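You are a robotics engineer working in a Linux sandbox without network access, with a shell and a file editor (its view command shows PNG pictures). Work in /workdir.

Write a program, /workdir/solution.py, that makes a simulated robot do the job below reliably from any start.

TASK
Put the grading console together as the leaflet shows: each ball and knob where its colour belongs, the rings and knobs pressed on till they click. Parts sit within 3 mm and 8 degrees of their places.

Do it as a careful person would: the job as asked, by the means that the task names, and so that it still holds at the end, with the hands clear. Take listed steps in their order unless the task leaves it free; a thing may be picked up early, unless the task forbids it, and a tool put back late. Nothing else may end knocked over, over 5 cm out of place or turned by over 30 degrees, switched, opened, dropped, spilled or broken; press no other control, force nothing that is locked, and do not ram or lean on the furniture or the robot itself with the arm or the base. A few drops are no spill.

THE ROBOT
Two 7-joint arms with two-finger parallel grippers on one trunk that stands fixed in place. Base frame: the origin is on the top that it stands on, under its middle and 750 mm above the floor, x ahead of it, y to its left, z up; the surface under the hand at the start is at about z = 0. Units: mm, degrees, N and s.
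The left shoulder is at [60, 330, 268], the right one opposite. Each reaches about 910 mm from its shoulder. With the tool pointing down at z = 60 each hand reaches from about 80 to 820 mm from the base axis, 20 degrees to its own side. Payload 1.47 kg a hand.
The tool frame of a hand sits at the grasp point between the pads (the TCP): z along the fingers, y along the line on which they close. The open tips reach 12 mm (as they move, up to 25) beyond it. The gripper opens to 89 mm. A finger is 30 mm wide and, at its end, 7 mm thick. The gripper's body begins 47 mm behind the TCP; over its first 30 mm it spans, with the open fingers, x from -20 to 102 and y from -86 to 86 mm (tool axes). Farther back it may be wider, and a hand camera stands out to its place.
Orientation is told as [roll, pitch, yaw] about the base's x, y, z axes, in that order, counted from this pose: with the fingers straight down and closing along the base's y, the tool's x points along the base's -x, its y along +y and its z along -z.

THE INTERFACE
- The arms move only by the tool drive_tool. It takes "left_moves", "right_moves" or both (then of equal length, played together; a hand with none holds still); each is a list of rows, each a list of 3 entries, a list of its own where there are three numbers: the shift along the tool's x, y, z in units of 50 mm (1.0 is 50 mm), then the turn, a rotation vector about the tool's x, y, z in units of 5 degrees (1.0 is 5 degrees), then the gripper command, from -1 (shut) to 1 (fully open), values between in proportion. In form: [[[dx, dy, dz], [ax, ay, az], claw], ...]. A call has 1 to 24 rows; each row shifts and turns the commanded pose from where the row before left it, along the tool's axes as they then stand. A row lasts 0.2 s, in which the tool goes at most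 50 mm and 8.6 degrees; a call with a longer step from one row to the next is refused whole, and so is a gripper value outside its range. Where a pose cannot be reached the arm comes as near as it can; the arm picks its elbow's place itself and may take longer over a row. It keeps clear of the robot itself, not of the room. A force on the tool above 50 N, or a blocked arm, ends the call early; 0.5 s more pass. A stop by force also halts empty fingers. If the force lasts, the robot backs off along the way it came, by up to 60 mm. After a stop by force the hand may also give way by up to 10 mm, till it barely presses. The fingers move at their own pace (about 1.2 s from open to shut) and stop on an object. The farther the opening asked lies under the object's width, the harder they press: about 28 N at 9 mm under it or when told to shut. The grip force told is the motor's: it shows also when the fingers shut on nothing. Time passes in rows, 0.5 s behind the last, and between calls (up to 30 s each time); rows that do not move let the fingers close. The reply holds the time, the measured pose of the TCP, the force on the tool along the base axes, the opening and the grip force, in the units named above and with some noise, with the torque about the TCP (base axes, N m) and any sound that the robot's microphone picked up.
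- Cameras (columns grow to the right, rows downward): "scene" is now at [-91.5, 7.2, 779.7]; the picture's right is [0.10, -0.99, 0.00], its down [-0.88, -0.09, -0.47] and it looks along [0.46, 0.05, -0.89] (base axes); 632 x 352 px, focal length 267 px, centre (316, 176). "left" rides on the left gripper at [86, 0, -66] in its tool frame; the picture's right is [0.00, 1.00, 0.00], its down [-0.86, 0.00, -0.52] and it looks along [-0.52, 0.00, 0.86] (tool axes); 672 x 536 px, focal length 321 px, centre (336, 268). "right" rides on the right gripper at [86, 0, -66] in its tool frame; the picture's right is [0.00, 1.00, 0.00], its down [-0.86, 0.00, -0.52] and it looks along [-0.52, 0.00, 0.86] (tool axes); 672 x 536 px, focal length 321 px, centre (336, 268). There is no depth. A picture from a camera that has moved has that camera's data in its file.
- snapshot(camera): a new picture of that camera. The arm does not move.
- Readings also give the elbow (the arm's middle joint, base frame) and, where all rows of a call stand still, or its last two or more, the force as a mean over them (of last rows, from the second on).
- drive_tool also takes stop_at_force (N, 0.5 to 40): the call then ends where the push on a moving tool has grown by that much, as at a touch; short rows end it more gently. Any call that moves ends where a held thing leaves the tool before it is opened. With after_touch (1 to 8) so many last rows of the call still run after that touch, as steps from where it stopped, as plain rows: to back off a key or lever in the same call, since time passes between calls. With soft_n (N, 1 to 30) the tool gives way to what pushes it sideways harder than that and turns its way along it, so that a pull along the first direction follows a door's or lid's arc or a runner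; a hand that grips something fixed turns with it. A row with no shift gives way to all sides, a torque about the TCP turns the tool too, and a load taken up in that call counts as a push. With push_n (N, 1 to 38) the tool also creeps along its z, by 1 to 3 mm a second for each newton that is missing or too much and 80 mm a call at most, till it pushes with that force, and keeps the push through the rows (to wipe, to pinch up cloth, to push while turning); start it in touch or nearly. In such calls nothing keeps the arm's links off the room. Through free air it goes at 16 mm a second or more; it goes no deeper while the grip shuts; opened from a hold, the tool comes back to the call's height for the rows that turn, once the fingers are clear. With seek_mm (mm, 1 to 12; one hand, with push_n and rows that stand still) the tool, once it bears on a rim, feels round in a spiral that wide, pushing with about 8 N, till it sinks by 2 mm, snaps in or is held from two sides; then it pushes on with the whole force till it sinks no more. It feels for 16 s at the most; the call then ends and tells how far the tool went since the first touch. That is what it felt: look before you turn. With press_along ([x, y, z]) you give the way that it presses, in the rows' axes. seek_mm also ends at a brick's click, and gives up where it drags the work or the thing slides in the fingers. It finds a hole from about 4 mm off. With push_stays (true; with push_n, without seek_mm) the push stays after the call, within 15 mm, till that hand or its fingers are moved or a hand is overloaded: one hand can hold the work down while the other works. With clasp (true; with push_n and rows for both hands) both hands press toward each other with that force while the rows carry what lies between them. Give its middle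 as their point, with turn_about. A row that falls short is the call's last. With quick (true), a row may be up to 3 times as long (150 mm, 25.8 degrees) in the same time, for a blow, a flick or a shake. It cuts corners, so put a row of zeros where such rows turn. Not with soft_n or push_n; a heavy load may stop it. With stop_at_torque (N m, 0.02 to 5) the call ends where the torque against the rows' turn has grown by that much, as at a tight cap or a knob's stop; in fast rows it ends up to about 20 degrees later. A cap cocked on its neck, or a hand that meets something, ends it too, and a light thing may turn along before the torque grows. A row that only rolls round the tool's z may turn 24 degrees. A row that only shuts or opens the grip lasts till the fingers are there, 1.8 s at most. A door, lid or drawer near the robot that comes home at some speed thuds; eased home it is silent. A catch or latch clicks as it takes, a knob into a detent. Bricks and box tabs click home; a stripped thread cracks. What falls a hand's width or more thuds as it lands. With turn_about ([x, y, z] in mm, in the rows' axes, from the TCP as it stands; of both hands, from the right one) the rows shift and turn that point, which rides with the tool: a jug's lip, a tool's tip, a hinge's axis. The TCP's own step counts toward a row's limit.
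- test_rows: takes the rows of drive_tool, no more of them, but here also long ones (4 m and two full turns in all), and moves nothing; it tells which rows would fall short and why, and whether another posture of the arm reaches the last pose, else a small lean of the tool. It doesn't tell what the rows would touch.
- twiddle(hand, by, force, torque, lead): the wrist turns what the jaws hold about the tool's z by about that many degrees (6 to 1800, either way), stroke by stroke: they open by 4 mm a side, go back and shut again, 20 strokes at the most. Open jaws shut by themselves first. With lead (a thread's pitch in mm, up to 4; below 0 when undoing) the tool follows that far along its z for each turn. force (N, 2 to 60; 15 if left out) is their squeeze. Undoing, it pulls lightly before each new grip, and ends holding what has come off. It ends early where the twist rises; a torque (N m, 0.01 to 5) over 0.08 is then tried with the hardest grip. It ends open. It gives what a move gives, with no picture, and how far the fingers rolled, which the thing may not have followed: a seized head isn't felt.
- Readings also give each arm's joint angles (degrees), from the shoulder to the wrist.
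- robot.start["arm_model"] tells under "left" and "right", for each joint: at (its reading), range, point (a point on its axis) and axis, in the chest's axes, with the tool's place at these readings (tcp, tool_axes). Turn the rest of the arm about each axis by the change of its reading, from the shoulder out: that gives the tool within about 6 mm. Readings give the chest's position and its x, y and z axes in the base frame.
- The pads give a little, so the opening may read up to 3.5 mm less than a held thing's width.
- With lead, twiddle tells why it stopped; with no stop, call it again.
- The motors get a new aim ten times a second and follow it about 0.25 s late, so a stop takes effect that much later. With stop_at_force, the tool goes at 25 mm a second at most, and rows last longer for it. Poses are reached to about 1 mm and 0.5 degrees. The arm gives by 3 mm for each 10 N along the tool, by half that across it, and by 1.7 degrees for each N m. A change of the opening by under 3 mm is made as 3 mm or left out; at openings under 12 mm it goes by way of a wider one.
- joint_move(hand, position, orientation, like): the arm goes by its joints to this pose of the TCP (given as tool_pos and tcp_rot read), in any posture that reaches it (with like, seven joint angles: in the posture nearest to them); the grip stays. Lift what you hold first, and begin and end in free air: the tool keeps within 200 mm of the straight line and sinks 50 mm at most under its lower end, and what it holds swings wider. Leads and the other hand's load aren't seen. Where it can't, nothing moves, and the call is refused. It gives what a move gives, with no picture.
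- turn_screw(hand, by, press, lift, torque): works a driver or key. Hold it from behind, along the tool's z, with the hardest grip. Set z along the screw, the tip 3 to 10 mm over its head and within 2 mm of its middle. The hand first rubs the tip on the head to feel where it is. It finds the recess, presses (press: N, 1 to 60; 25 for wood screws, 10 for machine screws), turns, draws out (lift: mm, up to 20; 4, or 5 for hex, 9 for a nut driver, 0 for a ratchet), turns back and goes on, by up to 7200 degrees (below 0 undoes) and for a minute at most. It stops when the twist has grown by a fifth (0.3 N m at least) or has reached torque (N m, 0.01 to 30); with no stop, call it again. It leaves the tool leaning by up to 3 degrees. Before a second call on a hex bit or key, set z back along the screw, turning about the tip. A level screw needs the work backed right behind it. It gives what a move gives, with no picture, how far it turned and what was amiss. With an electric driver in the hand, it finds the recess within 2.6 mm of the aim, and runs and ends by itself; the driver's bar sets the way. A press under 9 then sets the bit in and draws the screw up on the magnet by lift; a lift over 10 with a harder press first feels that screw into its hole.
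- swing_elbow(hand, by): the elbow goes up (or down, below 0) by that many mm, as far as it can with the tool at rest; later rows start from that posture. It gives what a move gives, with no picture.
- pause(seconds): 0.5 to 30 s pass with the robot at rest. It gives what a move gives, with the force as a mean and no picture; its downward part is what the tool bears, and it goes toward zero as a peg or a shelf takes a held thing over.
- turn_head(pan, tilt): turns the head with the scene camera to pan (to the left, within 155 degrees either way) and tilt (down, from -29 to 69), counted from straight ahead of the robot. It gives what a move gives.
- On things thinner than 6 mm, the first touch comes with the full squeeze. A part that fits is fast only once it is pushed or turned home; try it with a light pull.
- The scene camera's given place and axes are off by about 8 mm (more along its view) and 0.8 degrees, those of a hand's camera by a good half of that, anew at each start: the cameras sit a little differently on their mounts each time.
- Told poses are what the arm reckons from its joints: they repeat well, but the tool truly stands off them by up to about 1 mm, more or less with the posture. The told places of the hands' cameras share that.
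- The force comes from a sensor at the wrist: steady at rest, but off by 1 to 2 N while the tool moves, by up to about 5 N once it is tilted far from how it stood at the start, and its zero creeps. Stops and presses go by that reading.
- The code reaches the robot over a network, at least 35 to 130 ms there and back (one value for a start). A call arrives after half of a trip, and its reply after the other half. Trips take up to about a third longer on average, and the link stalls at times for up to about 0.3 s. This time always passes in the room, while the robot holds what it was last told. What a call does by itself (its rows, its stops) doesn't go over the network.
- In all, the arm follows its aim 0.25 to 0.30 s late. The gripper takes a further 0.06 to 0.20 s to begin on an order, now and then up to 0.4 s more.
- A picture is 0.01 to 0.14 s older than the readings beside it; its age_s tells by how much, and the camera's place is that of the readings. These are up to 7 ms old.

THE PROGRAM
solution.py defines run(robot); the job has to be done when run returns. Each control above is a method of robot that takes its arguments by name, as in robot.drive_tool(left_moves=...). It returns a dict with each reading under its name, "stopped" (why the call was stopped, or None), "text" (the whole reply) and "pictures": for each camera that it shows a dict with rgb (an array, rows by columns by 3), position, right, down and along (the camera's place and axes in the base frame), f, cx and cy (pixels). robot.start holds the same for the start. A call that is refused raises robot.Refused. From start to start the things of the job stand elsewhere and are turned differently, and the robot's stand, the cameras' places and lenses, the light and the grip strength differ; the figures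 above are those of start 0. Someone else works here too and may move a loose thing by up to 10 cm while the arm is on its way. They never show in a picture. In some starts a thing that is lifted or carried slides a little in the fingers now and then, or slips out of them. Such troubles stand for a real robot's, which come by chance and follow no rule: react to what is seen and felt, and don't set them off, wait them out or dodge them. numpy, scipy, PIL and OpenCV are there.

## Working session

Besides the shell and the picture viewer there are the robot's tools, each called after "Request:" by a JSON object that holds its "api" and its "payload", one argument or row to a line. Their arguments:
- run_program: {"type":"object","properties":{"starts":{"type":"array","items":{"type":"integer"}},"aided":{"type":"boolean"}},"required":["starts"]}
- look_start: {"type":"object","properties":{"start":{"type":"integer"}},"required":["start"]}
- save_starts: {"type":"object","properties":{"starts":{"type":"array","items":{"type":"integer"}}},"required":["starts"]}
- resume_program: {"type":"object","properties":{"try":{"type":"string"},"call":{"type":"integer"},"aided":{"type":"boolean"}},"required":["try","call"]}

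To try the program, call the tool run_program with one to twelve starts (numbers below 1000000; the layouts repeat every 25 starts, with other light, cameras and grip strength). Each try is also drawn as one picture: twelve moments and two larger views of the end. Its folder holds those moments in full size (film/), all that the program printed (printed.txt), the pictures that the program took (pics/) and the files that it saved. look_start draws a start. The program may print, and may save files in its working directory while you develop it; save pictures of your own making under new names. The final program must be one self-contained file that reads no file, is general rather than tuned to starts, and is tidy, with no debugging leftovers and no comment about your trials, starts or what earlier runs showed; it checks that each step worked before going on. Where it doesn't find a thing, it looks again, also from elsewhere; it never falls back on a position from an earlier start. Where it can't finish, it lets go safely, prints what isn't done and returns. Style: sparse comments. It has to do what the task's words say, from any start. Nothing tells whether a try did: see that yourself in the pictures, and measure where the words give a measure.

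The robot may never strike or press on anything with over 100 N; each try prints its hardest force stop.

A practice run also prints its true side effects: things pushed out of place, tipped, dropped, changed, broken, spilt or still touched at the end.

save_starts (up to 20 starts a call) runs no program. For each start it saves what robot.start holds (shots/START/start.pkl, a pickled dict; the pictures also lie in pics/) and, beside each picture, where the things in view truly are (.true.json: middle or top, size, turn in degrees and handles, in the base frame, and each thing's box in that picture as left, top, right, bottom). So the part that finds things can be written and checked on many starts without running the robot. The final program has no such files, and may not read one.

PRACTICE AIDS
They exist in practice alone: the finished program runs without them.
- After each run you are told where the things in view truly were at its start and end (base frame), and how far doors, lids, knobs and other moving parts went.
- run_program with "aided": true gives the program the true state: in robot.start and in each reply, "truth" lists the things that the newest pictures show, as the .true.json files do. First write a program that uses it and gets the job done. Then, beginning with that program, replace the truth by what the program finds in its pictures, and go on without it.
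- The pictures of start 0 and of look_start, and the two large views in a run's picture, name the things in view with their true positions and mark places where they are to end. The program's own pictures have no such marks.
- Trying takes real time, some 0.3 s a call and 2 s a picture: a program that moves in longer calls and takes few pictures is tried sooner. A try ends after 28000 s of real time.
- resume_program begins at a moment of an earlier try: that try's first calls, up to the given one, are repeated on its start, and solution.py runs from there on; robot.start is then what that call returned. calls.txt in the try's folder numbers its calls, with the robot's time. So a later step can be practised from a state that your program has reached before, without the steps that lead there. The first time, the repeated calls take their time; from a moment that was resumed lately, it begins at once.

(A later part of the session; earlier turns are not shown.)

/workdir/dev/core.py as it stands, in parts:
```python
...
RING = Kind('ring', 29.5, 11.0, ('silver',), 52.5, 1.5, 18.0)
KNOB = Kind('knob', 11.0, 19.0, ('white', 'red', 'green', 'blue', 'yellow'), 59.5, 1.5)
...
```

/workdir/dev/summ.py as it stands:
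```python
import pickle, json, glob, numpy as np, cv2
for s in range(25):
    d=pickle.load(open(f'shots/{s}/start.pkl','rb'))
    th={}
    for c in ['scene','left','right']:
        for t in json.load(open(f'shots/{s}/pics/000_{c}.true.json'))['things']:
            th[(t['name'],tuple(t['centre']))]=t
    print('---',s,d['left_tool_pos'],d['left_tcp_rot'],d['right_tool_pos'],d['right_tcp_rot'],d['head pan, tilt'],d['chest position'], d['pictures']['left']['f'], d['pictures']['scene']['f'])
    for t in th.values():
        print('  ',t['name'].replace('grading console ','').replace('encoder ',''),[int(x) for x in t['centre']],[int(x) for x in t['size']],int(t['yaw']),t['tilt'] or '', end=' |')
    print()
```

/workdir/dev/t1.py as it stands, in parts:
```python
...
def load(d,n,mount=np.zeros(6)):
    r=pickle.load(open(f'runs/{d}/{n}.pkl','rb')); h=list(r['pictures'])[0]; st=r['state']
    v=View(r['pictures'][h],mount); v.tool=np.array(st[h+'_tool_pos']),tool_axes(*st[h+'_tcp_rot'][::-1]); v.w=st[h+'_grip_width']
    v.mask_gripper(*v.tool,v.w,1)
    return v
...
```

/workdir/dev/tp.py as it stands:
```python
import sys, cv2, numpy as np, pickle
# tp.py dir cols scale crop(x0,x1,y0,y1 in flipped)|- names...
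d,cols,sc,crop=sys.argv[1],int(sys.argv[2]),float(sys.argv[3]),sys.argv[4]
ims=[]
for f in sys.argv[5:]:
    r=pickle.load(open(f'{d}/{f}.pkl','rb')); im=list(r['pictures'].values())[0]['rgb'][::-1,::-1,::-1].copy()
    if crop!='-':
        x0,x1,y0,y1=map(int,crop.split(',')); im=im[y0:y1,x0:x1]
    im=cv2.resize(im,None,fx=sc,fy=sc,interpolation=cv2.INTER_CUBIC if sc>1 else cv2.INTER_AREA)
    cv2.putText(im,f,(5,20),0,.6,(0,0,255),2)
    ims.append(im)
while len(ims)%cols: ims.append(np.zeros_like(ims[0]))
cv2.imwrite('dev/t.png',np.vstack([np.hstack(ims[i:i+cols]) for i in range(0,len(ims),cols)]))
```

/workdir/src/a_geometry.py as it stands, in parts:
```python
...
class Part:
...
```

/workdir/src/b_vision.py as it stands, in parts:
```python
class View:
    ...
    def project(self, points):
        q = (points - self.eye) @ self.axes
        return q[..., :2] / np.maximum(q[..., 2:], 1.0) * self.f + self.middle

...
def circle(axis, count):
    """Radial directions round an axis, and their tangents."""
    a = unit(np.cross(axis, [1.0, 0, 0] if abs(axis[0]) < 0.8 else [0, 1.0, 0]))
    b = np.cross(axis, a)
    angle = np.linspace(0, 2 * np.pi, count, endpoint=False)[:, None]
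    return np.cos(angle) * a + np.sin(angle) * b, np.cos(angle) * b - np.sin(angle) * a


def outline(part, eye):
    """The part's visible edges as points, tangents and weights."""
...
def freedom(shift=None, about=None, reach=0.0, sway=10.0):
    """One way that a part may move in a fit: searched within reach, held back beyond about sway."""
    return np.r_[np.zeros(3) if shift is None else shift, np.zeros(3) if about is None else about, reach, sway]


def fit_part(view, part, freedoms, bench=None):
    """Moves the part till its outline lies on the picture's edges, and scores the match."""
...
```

```bash
cd /workdir; python3 dev/summ.py | cut -c1-1100 | head -60; cat shots/0/pics/000_scene.true.json | head -c 1500
```

```text
--- 0 [378.8, 98.5, 297.4] [0.0, 0.0, 0.0] [348.5, -178.1, 366.2] [0.2, -0.1, 0.0] [6.0, 62.3] [-0.2, 0.0, 268.0] 320.7 266.6
   blue trackball [299, 293, 31] [40, 40, 40] -171  |   grey trackball [236, 190, 31] [40, 40, 40] 89  |   orange trackball [503, 299, 31] [40, 40, 40] -107  |   trackball ring [177, -285, 12] [59, 59, 11] -141 14 |   trackball ring [269, -324, 17] [59, 59, 11] 89  |   trackball ring [432, -313, 17] [59, 59, 11] -24  |   red knob [343, -248, 21] [22, 22, 19] -164  |   green knob [454, 277, 21] [22, 22, 19] 5  |   blue knob [246, -207, 21] [22, 22, 19] 80  |   yellow knob [183, 9, 10] [22, 22, 19] -90  |   white knob [224, -132, 21] [22, 22, 19] -88  |   body [360, -20, 36] [340, 170, 50] -90  |   kit board [455, -20, 8] [680, 520, 15] -90  |   leaflet [616, -20, 144] [420, 193, 265] -90  |
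--- 1 [317.4, 42.9, 371.4] [0.0, 0.0, 0.0] [407.0, -218.9, 321.9] [-0.1, 0.1, 0.1] [-16.2, 63.7] [-0.1, -0.1, 268.1] 320.7 231.1
   blue trackball [512, 253, 31] [40, 40, 40] -166  |   grey trackball [205, 200, 31] [40, 40, 40] 59  |   orange trackball [337, 184, 31] [40, 40, 40] 1  |   trackball ring [207, -337, 17] [59, 59, 11] -109  |   trackball ring [320, -352, 17] [59, 59, 11] -113  |   trackball ring [430, -323, 17] [59, 59, 11] -112  |   red knob [159, -177, 11] [22, 22, 19] -84 90 |   green knob [304, 298, 21] [22, 22, 19] 83  |   blue knob [293, -230, 21] [22, 22, 19] 146  |   yellow knob [156, -214, 10] [22, 22, 19] 100  |   white knob [154, -46, 10] [22, 22, 19] 177  |   body [360, -20, 36] [340, 170, 50] -90  |   leaflet [616, -20, 144] [420, 193, 265] -90  |   kit board [455, -20, 8] [680, 520, 15] -90  |
--- 2 [375.9, 109.9, 304.2] [0.0, 0.0, 0.0] [406.4, -221.3, 268.4] [0.0, 0.0, 0.0] [3.4, 61.8] [-0.0, -0.0, 268.1] 320.7 221.6
   blue trackball [434, 303, 31] [40, 40, 40] -99  |   grey trackball [508, 317, 31] [40, 40, 40] -141  |   orange trackball [490, 226, 31] [40, 40, 40] -3  |   trackball ring [185, -224, 14] [59, 59, 11] 54 17 |   trackball ring [360, -260, 17] [59, 59, 11] -131  |   trackball ring [469, -370, 14] [59, 59, 11] -12 17 |   red knob [180, -301, 11] [22, 22, 19] -87 90 |   green knob [483, -6, 21] [22, 22, 19] -29  |   blue knob [151, -86, 10] [22, 22, 19] -130  |   yellow knob [237, -95, 21] [22, 22, 19] -17  |   white knob [164, -159, 11] [22, 22, 19] 96 90 |   body [360, -20, 36] [340, 170, 50] -90  |   leaflet [616, -20, 144] [420, 193, 265] -90  |   kit board [455, -20, 8] [680, 520, 15] -90  |
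--- 3 [383.0, 259.7, 336.1] [0.0, 0.0, 0.0] [441.5, -138.0, 265.8] [-0.1, 0.0, 0.0] [4.0, 63.9] [-0.1, 0.1, 268.1] 320.7 220.8
   blue trackball [363, 291, 31] [40, 40, 40] -103  |   grey trackball [202, 411, 31] [40, 40, 40] -59  |   orange trackball [312, 409, 31] [40, 40, 40] -65  |   trackball ring [131, -162, 6] [59, 59, 11] -139  |   trackball ring [414, -283, 12] [59, 59, 11] 22 12 |   trackball ring [464, -188, 17] [59, 59, 11] 120  |   red knob [242, 143, 21] [22, 22, 19] -28  |   green knob [506, 378, 21] [22, 22, 19] 20  |   blue knob [340, -257, 21] [22, 22, 19] -114  |   yellow knob [129, -37, 10] [22, 22, 19] 138  |   white knob [177, -34, 10] [22, 22, 19] -63  |   leaflet [616, 80, 144] [420, 193, 265] -90  |   body [360, 80, 36] [340, 170, 50] -90  |   kit board [455, 80, 8] [680, 520, 15] -90  |
--- 4 [454.6, -85.7, 292.3] [0.0, 0.0, 0.0] [67.8, -730.3, 350.5] [0.0, 0.1, 0.0] [-20.4, 60.9] [0.0, -0.0, 268.1] 320.7 255.5
   blue trackball [202, 10, 31] [40, 40, 40] 28  |   grey trackball [303, 71, 31] [40, 40, 40] -57 42 |   orange trackball [379, 116, 31] [40, 40, 40] -29  |   trackball ring [121, -521, 6] [59, 59, 11] 116  |   trackball ring [312, -475, 17] [59, 59, 11] -90  |   trackball ring [436, -545, 17] [59, 59, 11] -145  |   red knob [222, -460, 21] [22, 22, 19] 163  |   green knob [295, -16, 21] [22, 22, 19] -86  |   blue knob [367, -588, 11] [22, 22, 19] 11 90 |   yellow knob [180, -166, 10] [22, 22, 19] -37  |   white knob [473, -234, 21] [22, 22, 19] -174  |   leaflet [616, -220, 144] [420, 193, 265] -90  |   body [360, -220, 36] [340, 170, 50] -90  |   kit board [455, -220, 8] [680, 520, 15] -90  |
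--- 5 [461.8, 27.4, 313.4] [0.0, 0.0, 0.0] [424.9, -388.3, 291.1] [0.0, 0.0, 0.0] [-10.6, 62.4] [0.0, -0.0, 268.1] 320.7 226.3
   blue trackball [203, 124, 31] [40, 40, 40] 159  |   grey trackball [436, 191, 31] [40, 40, 40] 119  |   orange trackball [216, 240, 31] [40, 40, 40] 59  |   trackball ring [218, -141, 17] [59, 59, 11] -108  |   trackball ring [431, -366, 15] [59, 59, 11] -165 19 |   trackball ring [417, -280, 17] [59, 59, 11] -177  |   red knob [284, -251, 21] [22, 22, 19] 135  |   green knob [367, 348, 11] [22, 22, 19] 180 90 |   blue knob [295, -354, 21] [22, 22, 19] -67  |   yellow knob [173, -24, 10] [22, 22, 19] 23  |   white knob [142, -206, 10] [22, 22, 19] -99  |   leaflet [616, -20, 144] [420, 193, 265] -90  |   body [360, -20, 36] [340, 170, 50] -90  |   kit board [455, -20, 8] [680, 520, 15] -90  |
--- 6 [388.7, 250.9, 315.8] [0.0, 0.0, 0.0] [389.5, -40.1, 282.3] [0.0, 0.0, 0.1] [10.1, 62.8] [0.2, 0.0, 267.9] 320.7 262.9
   blue trackball [429, 307, 31] [40, 40, 40] 91  |   grey trackball [223, 407, 31] [40, 40, 40] -36  |   orange trackball [219, 244, 31] [40, 40, 40] 46  |   trackball ring [104, -36, 6] [59, 59, 11] -30  |   trackball ring [295, -206, 17] [59, 59, 11] -82  |   trackball ring [454, -275, 13] [59, 59, 11] -54 15 |   red knob [166, 34, 11] [22, 22, 19] 89 90 |   green knob [494, 368, 21] [22, 22, 19] -147  |   blue knob [479, 106, 21] [22, 22, 19] 76  |   yellow knob [434, -128, 21] [22, 22, 19] -142  |   white knob [148, -122, 10] [22, 22, 19] -102  |   body [360, 80, 36] [340, 170, 50] -90  |   kit board [455, 80, 8] [680, 520, 15] -90  |   leaflet [616, 80, 144] [420, 193, 265] -90  |
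--- 7 [373.4, 115.5, 371.7] [0.1, 0.0, 0.1] [491.4, -353.5, 266.0] [0.0, 0.0, 0.0] [-8.8, 61.6] [-0.1, -0.1, 268.0] 320.7 224.3
   blue trackball [456, 276, 31] [40, 40, 40] 163  |   grey trackball [483, 35, 31] [40, 40, 40] 177  |   orange trackball [225, 232, 31] [40, 40, 40] -47  |   trackball ring [111, 10, 6] [59, 59, 11] -127  |   trackball ring [357, -247, 17] [59, 59, 11] -10  |   trackball ring [346, -346, 17] [59, 59, 11] -173  |   red knob [455, -226, 21] [22, 22, 19] -111  |   green knob [388, 218, 21] [22, 22, 19] 36  |   blue knob [257, -385, 11] [22, 22, 19] 179 90 |   yellow knob [249, -185, 21] [22, 22, 19] 18  |   white knob [196, 31, 21] [22, 22, 19] -149  |   body [360, -20, 36] [340, 170, 50] -90  |   leaflet [616, -20, 144] [420, 193, 265] -90  |   kit board [455, -20, 8] [680, 520, 15] -90  |
--- 8 [387.7, -54.9, 303.8] [-0.1, 0.0, 0.0] [369.1, -520.9, 321.1] [0.0, 0.0, 0.0] [-12.2, 59.7] [-0.1, 0.1, 268.1] 320.7 290.9
   blue trackball [317, 120, 31] [40, 40, 40] -52  |   grey trackball [293, 10, 31] [40, 40, 40] -31  |   orange trackball [93, -68, 31] [40, 40, 40] 15  |   trackball ring [505, -470, 17] [59, 59, 11] 138  |   trackball ring [701, -371, 17] [59, 59, 11] -131  |   trackball ring [576, -553, 6] [59, 59, 11] -169  |   red knob [476, -80, 21] [22, 22, 19] -95  |   green knob [131, -114, 21] [22, 22, 19] -75  |   blue knob [466, -517, 10] [22, 22, 19] -132  |   yellow knob [438, -414, 21] [22, 22, 19] -90  |   white knob [424, -462, 10] [22, 22, 19] 83  |   leaflet [591, -3, 144] [420, 193, 265] -45  |   body [410, -184, 36] [340, 170, 50] -45  |   kit board [477, -117, 8] [680, 520, 15] -45  |
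--- 9 [388.8, 250.9, 295.7] [0.0, 0.0, 0.1] [380.0, -93.9, 332.2] [0.0, 0.0, 0.0] [12.7, 65.4] [-0.1, 0.1, 268.0] 320.7 263.6
   blue trackball [207, 290, 31] [40, 40, 40] 9  |   grey trackball [361, 407, 31] [40, 40, 40] 162  |   orange trackball [201, 402, 31] [40, 40, 40] 102  |   trackball ring [143, -190, 6] [59, 59, 11] -82  |   trackball ring [280, -277, 12] [59, 59, 11] -31 14 |   trackball ring [354, -163, 17] [59, 59, 11] -157  |   red knob [248, 172, 21] [22, 22, 19] 102  |   green knob [393, 306, 21] [22, 22, 19] 147  |   blue knob [386, -228, 21] [22, 22, 19] -65  |   yellow knob [167, 13, 10] [22, 22, 19] 71  |   white knob [242, -106, 21] [22, 22, 19] -25  |   body [360, 80, 36] [340, 170, 50] -90  |   kit board [455, 80, 8] [680, 520, 15] -90  |   leaflet [616, 80, 144] [420, 193, 265] -90  |
--- 10 [436.6, 153.3, 286.2] [0.0, 0.0, 0.1] [409.9, -216.6, 291.6] [0.0, 0.0, -0.1] [-5.6, 63.6] [0.1, -0.1, 268.1] 320.7 240.8
   blue trackball [279, 243, 31] [40, 40, 40] 78  |   grey trackball [274, 355, 31] [40, 40, 40] 9  |   orange trackball [436, 337, 31] [40, 40, 40] -62  |   trackball ring [54, -201, 6] [59, 59, 11] -13  |   trackball ring [377, -325, 13] [59, 59, 11] -38 15 |   trackball ring [394, -235, 17] [59, 59, 11] -90  |   red knob [126, -8, 10] [22, 22, 19] 50  |   green knob [173, 211, 21] [22, 22, 19] -2  |   blue knob [182, -146, 21] [22, 22, 19] -143  |   yellow knob [404, -170, 21] [22, 22, 19] -18  |   white knob [325, -186, 21] [22, 22, 19] 1  |   leaflet [566, 30, 144] [420, 193, 265] -90  |   kit board [405, 30, 8] [680, 520, 15] -90  |   body [310, 30, 36] [340, 170, 50] -90  |
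--- 11 [438.5, 148.7, 286.3] [0.0, 0.0, 0.0] [413.8, -206.7, 279.1] [0.0, 0.0, 0.0] [-5.3, 64.1] [-0.1, -0.1, 268.2] 320.7 246.4
   blue trackball [370, 216, 31] [40, 40, 40] -76  |   grey trackball [246, 310, 31] [40, 40, 40] -10  |   orange trackball [492, 226, 31] [40, 40, 40] -113 103 |   trackball ring [112, -191, 6] [59, 59, 11] -27  |   trackball ring [274, -259, 17] [59, 59, 11] 4  |   trackball ring [306, -369, 14] [59, 59, 11] 47 17 |   red knob [248, 28, 21] [22, 22, 19] -108  |   green knob [345, 279, 21] [22, 22, 19] 99  |   blue knob [210, -164, 21] [22, 22, 19] -163  |   yellow knob [230, -92, 21] [22, 22, 19] -74  |   white knob [167, -112, 11] [22, 22, 19] 91 90 |   leaflet [616, -20, 144] [420, 193, 265] -90  |   body [360, -20, 36] [340, 170, 50] -90  |   kit board [455, -20, 8] [680, 520, 15] -90  |
--- 12 [306.3, 457.8, 298.6] [-0.1, -0.1, -0.1] [388.4, 51.4, 363.7] [0.0, 0.0, 0.0] [7.8, 62.0] [-0.1, -0.0, 267.9] 320.7 256.9
   blue trackball [199, 462, 31] [40, 40, 40] -132  |   grey trackball [460, 397, 31] [40, 40, 40] -137  |   orange trackball [293, 441, 31] [40, 40, 40] 147 2 |   trackball ring [120, 17, 6] [59, 59, 11] 23  |   trackball ring [131, -87, 6] [59, 59, 11] 88  |   trackball ring [424, -209, 6] [59, 59, 11] 55  |   red knob [259, -175, 10] [22, 22, 19] 32  |   green knob [333, 505, 21] [22, 22, 19] 136  |   blue knob [164, 110, 11] [22, 22, 19] -83 90 |   yellow knob [362, -81, 21] [22, 22, 19] 162  |   white knob [179, 206, 10] [22, 22, 19] -155  |   body [360, 180, 36] [340, 170, 50] -90  |   leaflet [616, 180, 144] [420, 193, 265] -90  |   kit board [455, 180, 8] [680, 520, 15] -90  |
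--- 13 [428.6, 338.5, 297.7] [-0.1, 0.0, 0.2] [319.2, -25.0, 364.4] [0.0, 0.1, 0.1] [14.6, 63.3] [-0.2, -0.0, 268.1] 320.7 227.6
   blue trackball [457, 288, 31] [40, 40, 40] -176  |   grey trackball [460, 406, 31] [40, 40, 40] 54  |   orange trackball [228, 385, 31] [40, 40, 40] -95  |   trackball ring [375, -277, 12] [59, 59, 11] -36 14 |   trackball ring [182, -235, 13] [59, 59, 11] 113 16 |   trackball ring [341, -159, 17] [59, 59, 11] -117  |   red knob [145, 90, 10] [22, 22, 19] -46  |   green knob [166, 222, 11] [22, 22, 19] 79 90 |   blue knob [140, -102, 10] [22, 22, 19] 35  |   yellow knob [249, -161, 21] [22, 22, 19] -51  |   white knob [196, -35, 21] [22, 22, 19] 47  |   body [360, 80, 36] [340, 170, 50] -90  |   leaflet [616, 80, 144] [420, 193, 265] -90  |   kit board [455, 80, 8] [680, 520, 15] -90  |
--- 14 [364.7, 143.0, 370.9] [0.0, 0.0, 0.0] [399.7, -233.8, 293.1] [0.0, 0.0, 0.0] [-4.1, 64.8] [-0.0, 0.0, 268.0] 320.7 209.8
   blue trackball [317, 275, 31] [40, 40, 40] 72  |   grey trackball [451, 309, 31] [40, 40, 40] -120  |   orange trackball [166, 309, 31] [40, 40, 40] -137  |   trackball ring [280, -227, 17] [59, 59, 11] -26  |   trackball ring [207, -324, 13] [59, 59, 11] 41 15 |   trackball ring [127, -64, 12] [59, 59, 11] 101 14 |   red knob [131, -171, 10] [22, 22, 19] 122  |   green knob [442, 60, 21] [22, 22, 19] 13  |   blue knob [317, -292, 21] [22, 22, 19] 10  |   yellow knob [121, 58, 10] [22, 22, 19] -4  |   white knob [182, 122, 21] [22, 22, 19] 167  |   leaflet [566, 30, 144] [420, 193, 265] -90  |   body [310, 30, 36] [340, 170, 50] -90  |   kit board [405, 30, 8] [680, 520, 15] -90  |
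--- 15 [379.0, 99.7, 360.3] [0.0, 0.0, 0.1] [407.5, -219.3, 276.6] [-0.1, 0.0, 0.1] [-7.0, 62.4] [0.1, 0.2, 268.0] 320.7 261.2
   blue trackball [230, 257, 31] [40, 40, 40] -157  |   grey trackball [294, 317, 31] [40, 40, 40] -161  |   orange trackball [491, 310, 31] [40, 40, 40] 9  |   trackball ring [173, -147, 12] [59, 59, 11] -92 13 |   trackball ring [356, -376, 13] [59, 59, 11] -23 15 |   trackball ring [452, -337, 17] [59, 59, 11] 127  |   red knob [287, -336, 21] [22, 22, 19] 170  |   green knob [447, 210, 21] [22, 22, 19] -17  |   blue knob [158, 62, 10] [22, 22, 19] 124  |   yellow knob [231, -248, 21] [22, 22, 19] -117  |   white knob [180, 1, 10] [22, 22, 19] 23  |   body [360, -20, 36] [340, 170, 50] -90  |   leaflet [616, -20, 144] [420, 193, 265] -90  |   kit board [455, -20, 8] [680, 520, 15] -90  |
--- 16 [462.6, 5.8, 332.3] [0.0, 0.0, 0.0] [428.7, -353.9, 280.8] [-0.1, -0.1, 0.1] [-2.3, 65.8] [0.1, 0.2, 268.1] 320.7 239.4
   blue trackball [150, 203, 31] [40, 40, 40] -178  |   grey trackball [329, 279, 31] [40, 40, 40] -173 105 |   orange trackball [148, 121, 31] [40, 40, 40] 77  |   trackball ring [390, -372, 13] [59, 59, 11] -165 16 |   trackball ring [203, -368, 14] [59, 59, 11] -115 18 |   trackball ring [119, -243, 11] [59, 59, 11] -98 12 |   red knob [208, -255, 21] [22, 22, 19] 134  |   green knob [432, 283, 21] [22, 22, 19] -173  |   yellow knob [94, -61, 10] [22, 22, 19] 155  |   white knob [120, -125, 10] [22, 22, 19] 71  |   leaflet [566, -20, 144] [420, 193, 265] -90  |   kit board [405, -20, 8] [680, 520, 15] -90  |   body [310, -20, 36] [340, 170, 50] -90  |
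--- 17 [461.5, 35.3, 241.7] [0.1, 0.0, 0.0] [359.2, -291.2, 331.8] [0.0, 0.0, 0.0] [-5.6, 63.9] [-0.2, 0.1, 268.0] 320.7 238.8
   blue trackball [319, 189, 31] [40, 40, 40] -2  |   grey trackball [454, 291, 31] [40, 40, 40] 178  |   orange trackball [197, 160, 31] [40, 40, 40] -166  |   trackball ring [227, -296, 17] [59, 59, 11] -122  |   trackball ring [170, -122, 11] [59, 59, 11] 162 12 |   trackball ring [368, -337, 17] [59, 59, 11] 73  |   red knob [230, -372, 10] [22, 22, 19] -4  |   green knob [313, 254, 21] [22, 22, 19] -85  |   blue knob [161, -223, 10] [22, 22, 19] 168  |   yellow knob [238, -100, 21] [22, 22, 19] 42  |   white knob [179, 8, 10] [22, 22, 19] -64  |   leaflet [616, -20, 144] [420, 193, 265] -90  |   body [360, -20, 36] [340, 170, 50] -90  |   kit board [455, -20, 8] [680, 520, 15] -90  |
--- 18 [461.8, 31.2, 366.8] [0.1, 0.0, 0.1] [325.6, -217.6, 361.0] [0.0, 0.0, 0.0] [-12.4, 59.9] [-0.1, -0.0, 268.0] 320.7 213.4
   blue trackball [504, 151, 31] [40, 40, 40] -158  |   grey trackball [235, 46, 31] [40, 40, 40] -36  |   orange trackball [483, 217, 31] [40, 40, 40] -153  |   trackball ring [232, -428, 17] [59, 59, 11] 162  |   trackball ring [379, -380, 17] [59, 59, 11] 83  |   trackball ring [453, -478, 12] [59, 59, 11] -137 14 |   red knob [153, -102, 10] [22, 22, 19] -159  |   green knob [182, 62, 11] [22, 22, 19] -77 90 |   blue knob [477, -205, 21] [22, 22, 19] -69  |   yellow knob [288, -345, 21] [22, 22, 19] 170  |   white knob [168, -273, 11] [22, 22, 19] -79 90 |   leaflet [616, -120, 144] [420, 193, 265] -90  |   body [360, -120, 36] [340, 170, 50] -90  |   kit board [455, -120, 8] [680, 520, 15] -90  |
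--- 19 [372.5, 121.2, 338.5] [0.0, 0.0, 0.1] [333.0, -206.6, 352.8] [0.0, 0.0, 0.1] [-4.8, 63.3] [0.2, -0.0, 268.0] 320.7 234.6
   blue trackball [329, 189, 31] [40, 40, 40] 14  |   grey trackball [259, 197, 31] [40, 40, 40] -46  |   orange trackball [260, 308, 31] [40, 40, 40] -124  |   trackball ring [210, -357, 15] [59, 59, 11] -46 19 |   trackball ring [406, -369, 14] [59, 59, 11] 145 17 |   trackball ring [126, -222, 6] [59, 59, 11] -134  |   red knob [132, 2, 10] [22, 22, 19] -45  |   green knob [488, 40, 21] [22, 22, 19] 107  |   blue knob [238, -216, 21] [22, 22, 19] -69  |   yellow knob [404, -230, 21] [22, 22, 19] 1  |   white knob [139, -124, 10] [22, 22, 19] -103  |   body [360, -20, 36] [340, 170, 50] -90  |   leaflet [616, -20, 144] [420, 193, 265] -90  |   kit board [455, -20, 8] [680, 520, 15] -90  |
--- 20 [387.2, 402.1, 309.6] [-0.1, 0.0, 0.0] [462.5, -13.4, 355.8] [0.0, 0.0, 0.0] [21.4, 61.5] [-0.0, 0.1, 267.9] 320.7 229.4
   blue trackball [453, 475, 31] [40, 40, 40] -170  |   grey trackball [292, 514, 31] [40, 40, 40] 116  |   trackball ring [259, -59, 17] [59, 59, 11] 63  |   trackball ring [425, -216, 6] [59, 59, 11] 6  |   trackball ring [431, -40, 17] [59, 59, 11] 10  |   red knob [184, 139, 10] [22, 22, 19] 66  |   green knob [371, 517, 21] [22, 22, 19] -152  |   blue knob [341, -156, 21] [22, 22, 19] -73  |   yellow knob [176, -110, 11] [22, 22, 19] -92 90 |   white knob [168, -30, 11] [22, 22, 19] 96 90 |   leaflet [616, 180, 144] [420, 193, 265] -90  |   body [360, 180, 36] [340, 170, 50] -90  |   kit board [455, 180, 8] [680, 520, 15] -90  |
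--- 21 [399.0, 530.3, 331.1] [0.0, 0.0, 0.0] [462.4, 15.2, 346.8] [0.0, 0.0, 0.0] [16.9, 62.3] [-0.1, 0.0, 268.0] 320.7 223.2
   grey trackball [370, 505, 31] [40, 40, 40] 135  |   orange trackball [464, 476, 31] [40, 40, 40] -115  |   trackball ring [117, -21, 6] [59, 59, 11] 47  |   trackball ring [270, -127, 17] [59, 59, 11] 41  |   trackball ring [396, -169, 14] [59, 59, 11] 174 17 |   red knob [131, 97, 10] [22, 22, 19] 153  |   blue knob [244, 235, 21] [22, 22, 19] -56  |   yellow knob [229, 22, 21] [22, 22, 19] 128  |   white knob [471, 143, 21] [22, 22, 19] 83  |   leaflet [616, 180, 144] [420, 193, 265] -90  |   body [360, 180, 36] [340, 170, 50] -90  |   kit board [455, 180, 8] [680, 520, 15] -90  |
--- 22 [405.5, 222.4, 308.4] [0.0, -0.1, 0.0] [377.4, -104.1, 346.2] [0.1, 0.0, 0.1] [9.1, 64.1] [-0.1, 0.0, 268.0] 320.7 278.8
   blue trackball [331, 256, 31] [40, 40, 40] -49  |   grey trackball [403, 338, 31] [40, 40, 40] -27  |   orange trackball [480, 317, 31] [40, 40, 40] -6  |   trackball ring [99, -78, 6] [59, 59, 11] -112  |   trackball ring [317, -210, 17] [59, 59, 11] 8  |   trackball ring [157, -177, 17] [59, 59, 11] -103  |   red knob [245, -266, 21] [22, 22, 19] 179  |   green knob [282, 363, 21] [22, 22, 19] -98  |   blue knob [121, 96, 11] [22, 22, 19] 94 90 |   yellow knob [219, -195, 21] [22, 22, 19] 170  |   white knob [82, 81, 10] [22, 22, 19] -62  |   leaflet [566, 30, 144] [420, 193, 265] -90  |   body [310, 30, 36] [340, 170, 50] -90  |   kit board [405, 30, 8] [680, 520, 15] -90  |
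--- 23 [431.6, 166.5, 275.8] [0.0, 0.0, 0.0] [426.6, -179.0, 289.2] [0.0, 0.0, 0.1] [-1.5, 66.9] [-0.1, 0.0, 268.0] 320.7 240.2
   blue trackball [346, 190, 31] [40, 40, 40] 42  |   grey trackball [435, 310, 31] [40, 40, 40] 1 91 |   orange trackball [277, 294, 31] [40, 40, 40] -179  |   trackball ring [364, -253, 17] [59, 59, 11] 173  |   trackball ring [227, -380, 12] [59, 59, 11] 88 13 |   trackball ring [58, -140, 6] [59, 59, 11] 61  |   red knob [181, -177, 10] [22, 22, 19] 45  |   green knob [223, 171, 21] [22, 22, 19] 93  |   blue knob [136, 25, 10] [22, 22, 19] -34  |   yellow knob [156, -110, 10] [22, 22, 19] -95  |   white knob [196, -43, 21] [22, 22, 19] -89  |   body [360, -20, 36] [340, 170, 50] -90  |   leaflet [616, -20, 144] [420, 193, 265] -90  |   kit board [455, -20, 8] [680, 520, 15] -90  |
--- 24 [442.6, 135.3, 283.9] [-0.1, 0.0, 0.0] [415.3, -202.4, 264.2] [0.0, 0.0, 0.2] [-2.7, 62.2] [-0.1, 0.1, 267.9] 320.7 282.9
   blue trackball [285, 320, 31] [40, 40, 40] -108  |   grey trackball [355, 310, 31] [40, 40, 40] -147  |   orange trackball [504, 250, 31] [40, 40, 40] -7  |   trackball ring [171, -32, 12] [59, 59, 11] -83 12 |   trackball ring [348, -255, 17] [59, 59, 11] -120  |   trackball ring [304, -425, 6] [59, 59, 11] -106  |   red knob [475, -123, 21] [22, 22, 19] -72  |   green knob [306, 228, 21] [22, 22, 19] 67  |   blue knob [165, -243, 11] [22, 22, 19] 79 90 |   yellow knob [257, -216, 21] [22, 22, 19] 169  |   white knob [199, -190, 21] [22, 22, 19] -36  |   leaflet [616, -20, 144] [420, 193, 265] -90  |   body [360, -20, 36] [340, 170, 50] -90  |   kit board [455, -20, 8] [680, 520, 15] -90  |
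{"time_s": 0.0, "things": [{"name": "blue trackball", "centre": [299.0, 293.0, 31.0], "size": [40.0, 40.0, 40.0], "yaw": -171.0, "tilt": 0, "foot_top_z": [11.0, 51.0], "box": [236, 163, 249, 176]}, {"name": "grey trackball", "centre": [236.0, 190.0, 31.0], "size": [40.0, 40.0, 40.0], "yaw": 89.0, "tilt": 0, "foot_top_z": [11.0, 51.0], "box": [264, 184, 277, 196]}, {"name": "orange trackball", "centre": [503.0, 299.0, 31.0], "size": [40.0, 40.0, 40.0], "yaw": -107.0, "tilt": 0, "foot_top_z": [11.0, 51.0], "box": [248, 114, 259, 126]}, {"name": "trackball ring", "centre": [177.0, -285.0, 12.0], "size": [59.0, 59.0, 11.0], "yaw": -141.0, "tilt": 14, "foot_top_z": [-3.0, 28.0], "box": [414, 215, 434, 234]}, {"name": "trackball ring", "centre": [269.0, -324.0, 17.0], "size": [59.0, 59.0, 11.0], "yaw": 89.0, "tilt": 0, "foot_top_z": [11.0, 22.0], "box": [425, 188, 445, 206]}, {"name": "trackball ring", "centre": [432.0, -313.0, 17.0], "size": [59.0, 59.0, 11.0], "yaw": -24.0, "tilt": 0, "foot_top_z": [11.0, 22.0], "box": [417, 145, 435, 161]}, {"name": "red encoder knob", "centre": [343.0, -248.0, 21.0], "size": [22.0, 22.0, 19.0], "yaw": -164.0, "tilt": 0, "foot_top_z": [11.0, 30.0], "box": [405, 169, 413, 178]}, {"name": "green encoder knob", "centre": [454.0, 277.0, 21.0], "size": [22.0, 22.0, 19.0], "yaw": 5.0, "tilt": 0, "foot_top_z": [11.0, 30.0], "box": [254, 129, 261, 137]}, {"name": "blue encoder knob", "centre": [246.0, -207.0, 21.0], "size": [22.0, 22.0, 19.0], "yaw": 80
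```

View /workdir/dev/t.png

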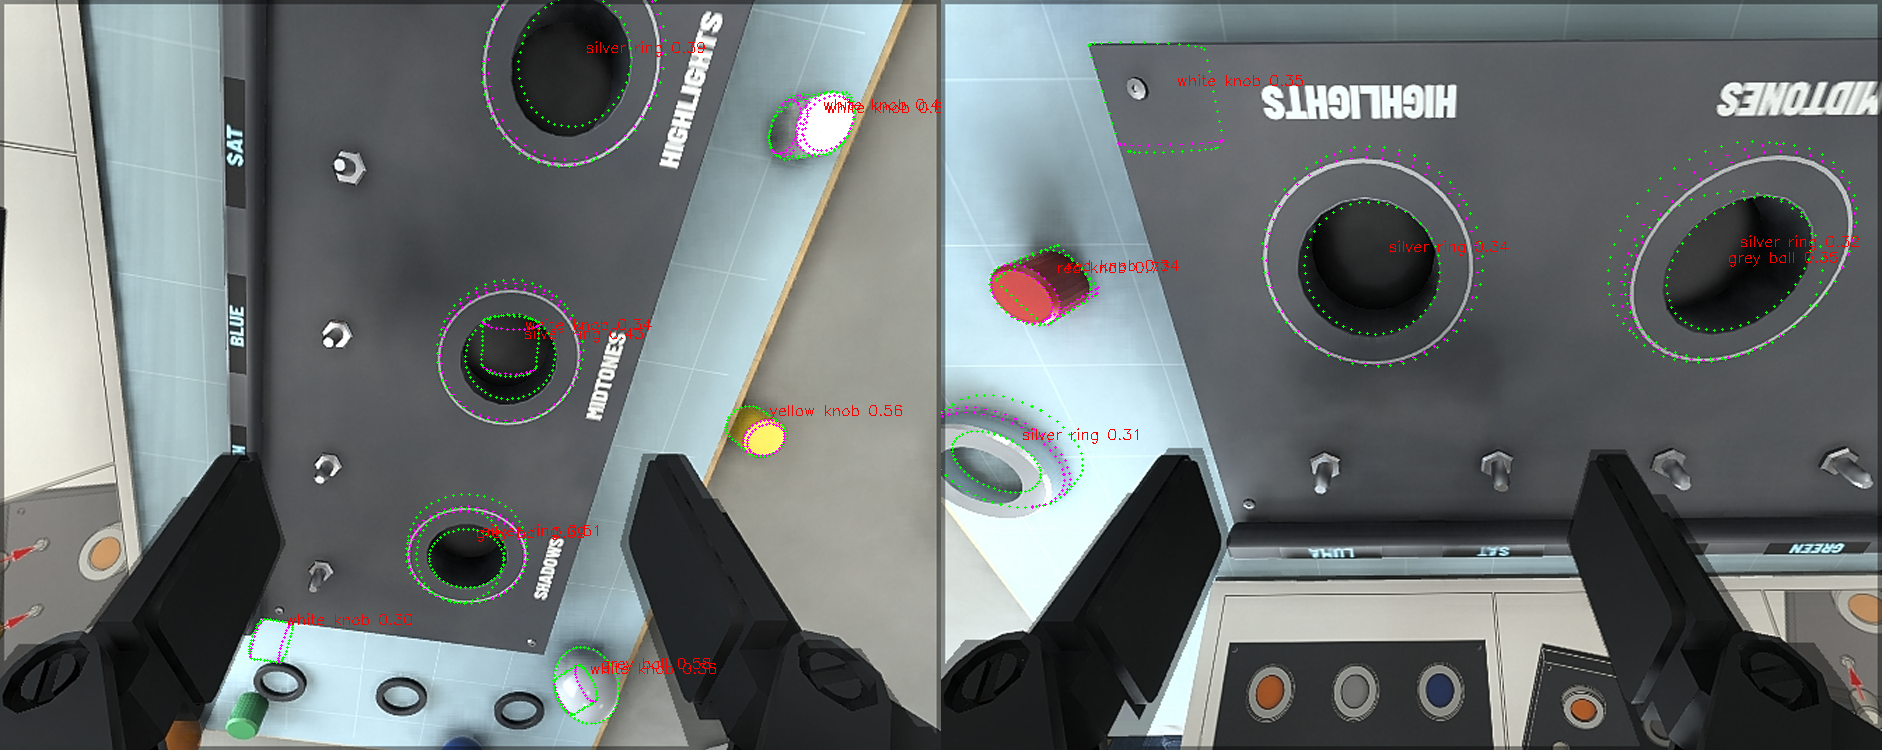

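```bash
cd /workdir; ls runs/003_start0 runs/004_start0 runs/005_start0 runs/006_start2 | tr '\n' ' '; python3 dev/tp.py runs/005_start0 3 0.9 - ringheld ringon knobheld0 knobon0 ballheld ballin
```

```text
runs/003_start0: calls.txt film film.png knob.pkl leaflet.pkl pics printed.txt ring.pkl shaft.pkl shaft2.pkl sock.pkl solution.py  runs/004_start0: calls.txt closed.pkl film film.png insock.pkl other.pkl other2.pkl pics pole.pkl printed.txt solution.py v0.pkl v1.pkl v2.pkl v3.pkl v4.pkl v5.pkl v6.pkl v7.pkl w0.pkl w22.pkl w32.pkl w40.pkl w50.pkl w60.pkl w70.pkl w80.pkl w89.pkl  runs/005_start0: ballheld.pkl ballin.pkl ballover.pkl ballpre.pkl calls.txt film film.png knobheld0.pkl knobheld1.pkl knobheld2.pkl knobon0.pkl knobon1.pkl knobon2.pkl knobover0.pkl knobover1.pkl knobover2.pkl knobtouch0.pkl knobtouch1.pkl knobtouch2.pkl other.pkl other2.pkl other3.pkl pics printed.txt ringheld.pkl ringnear.pkl ringon.pkl ringover.pkl ringtouch.pkl solution.py  runs/006_start2: behind.pkl calls.txt film film.png lieW0.pkl lieW1.pkl lieW2.pkl other.pkl other2.pkl other3.pkl pics pole1.pkl pole2.pkl pole3.pkl printed.txt ringhome.pkl ringrest.pkl solution.py v0.pkl v1.pkl v2.pkl 
```

View /workdir/dev/t.png

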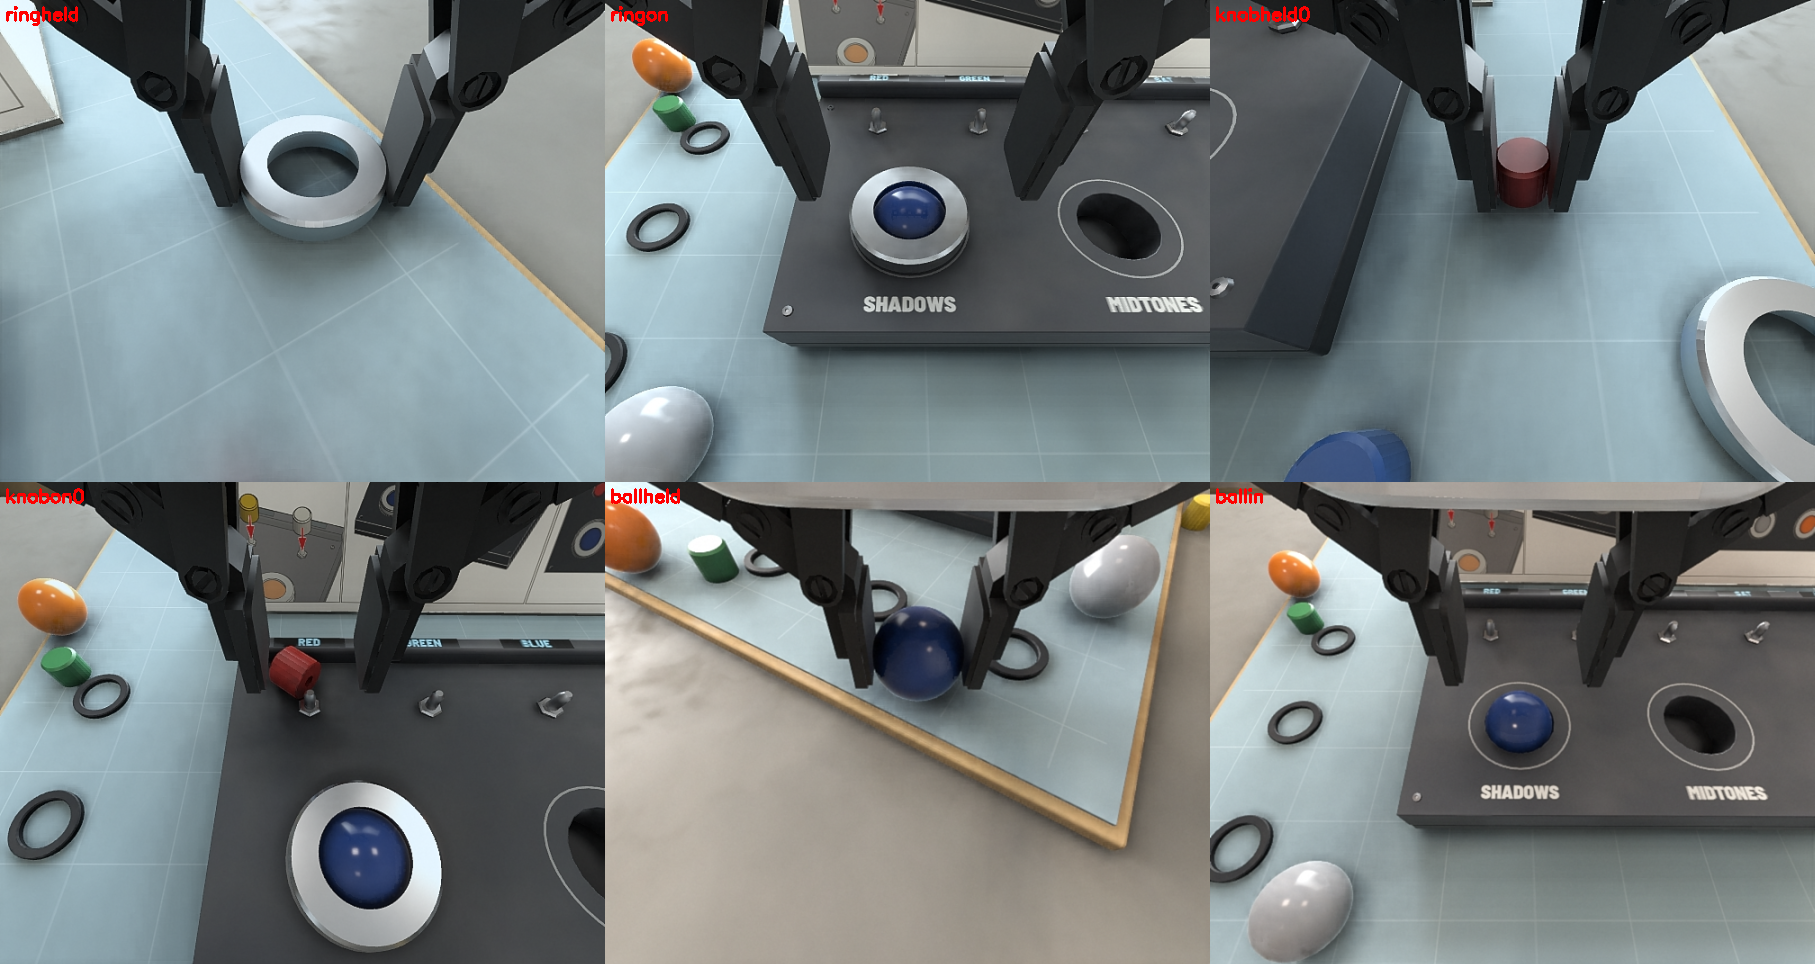

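```bash
cd /workdir; cat > dev/dims.py <<'EOF'
import sys; sys.path.insert(0,'dev')
from t1 import *
from scipy.optimize import least_squares
m=pickle.load(open('dev/x004.pkl','rb'))[:6]
def crop(v,c,half,sc,parts):
    u=v.project(c); x0,y0=int(u[0]-half),int(u[1]-half)
    im=cv2.resize(v.rgb[max(y0,0):y0+2*half,max(x0,0):x0+2*half].astype(np.uint8)[...,::-1],None,fx=sc,fy=sc,interpolation=cv2.INTER_CUBIC)
    for p in parts:
        for q,w in zip(*outline(p,v.eye)[::2]):
            cv2.circle(im,tuple(np.round(((v.project(q)-[x0,y0]+.5)*sc-.5)).astype(int).tolist()),2,(0,255,0) if w==1 else (255,0,255),-1)
    return cv2.resize(im,(900,900))[::-1,::-1]
ims=[]
for n,kind,dz in (('ringheld',RING,15),('knobheld0',KNOB,12)):
    v=load('005_start0',n,m); p,R=v.tool
    part=Part(kind,p+R@[0,0,dz],-R[:,2])
    fr=[freedom(shift=R[:,i],reach=6) for i in range(3)]+[freedom(about=R[:,i],sway=5) for i in range(2)]
    q=fit_part(v,part,fr); print(n,R.T@(q.centre-p),R.T@q.axis,q.score)
    ims.append(crop(v,q.centre,100 if kind is RING else 50,5 if kind is RING else 10,[q]))
cv2.imwrite('dev/t.png',np.hstack(ims))
EOF
python3 dev/dims.py
```

```text
ringheld [-2.65886089 -0.66318626 20.05796411] [ 1.04789725e-03  3.97009133e-04 -9.99999372e-01] 0.7488107024567989
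knobheld0 [-2.16716328 -0.70346313 20.76481398] [ 0.01271178  0.01541299 -0.99980041] 0.6389322460582525
```

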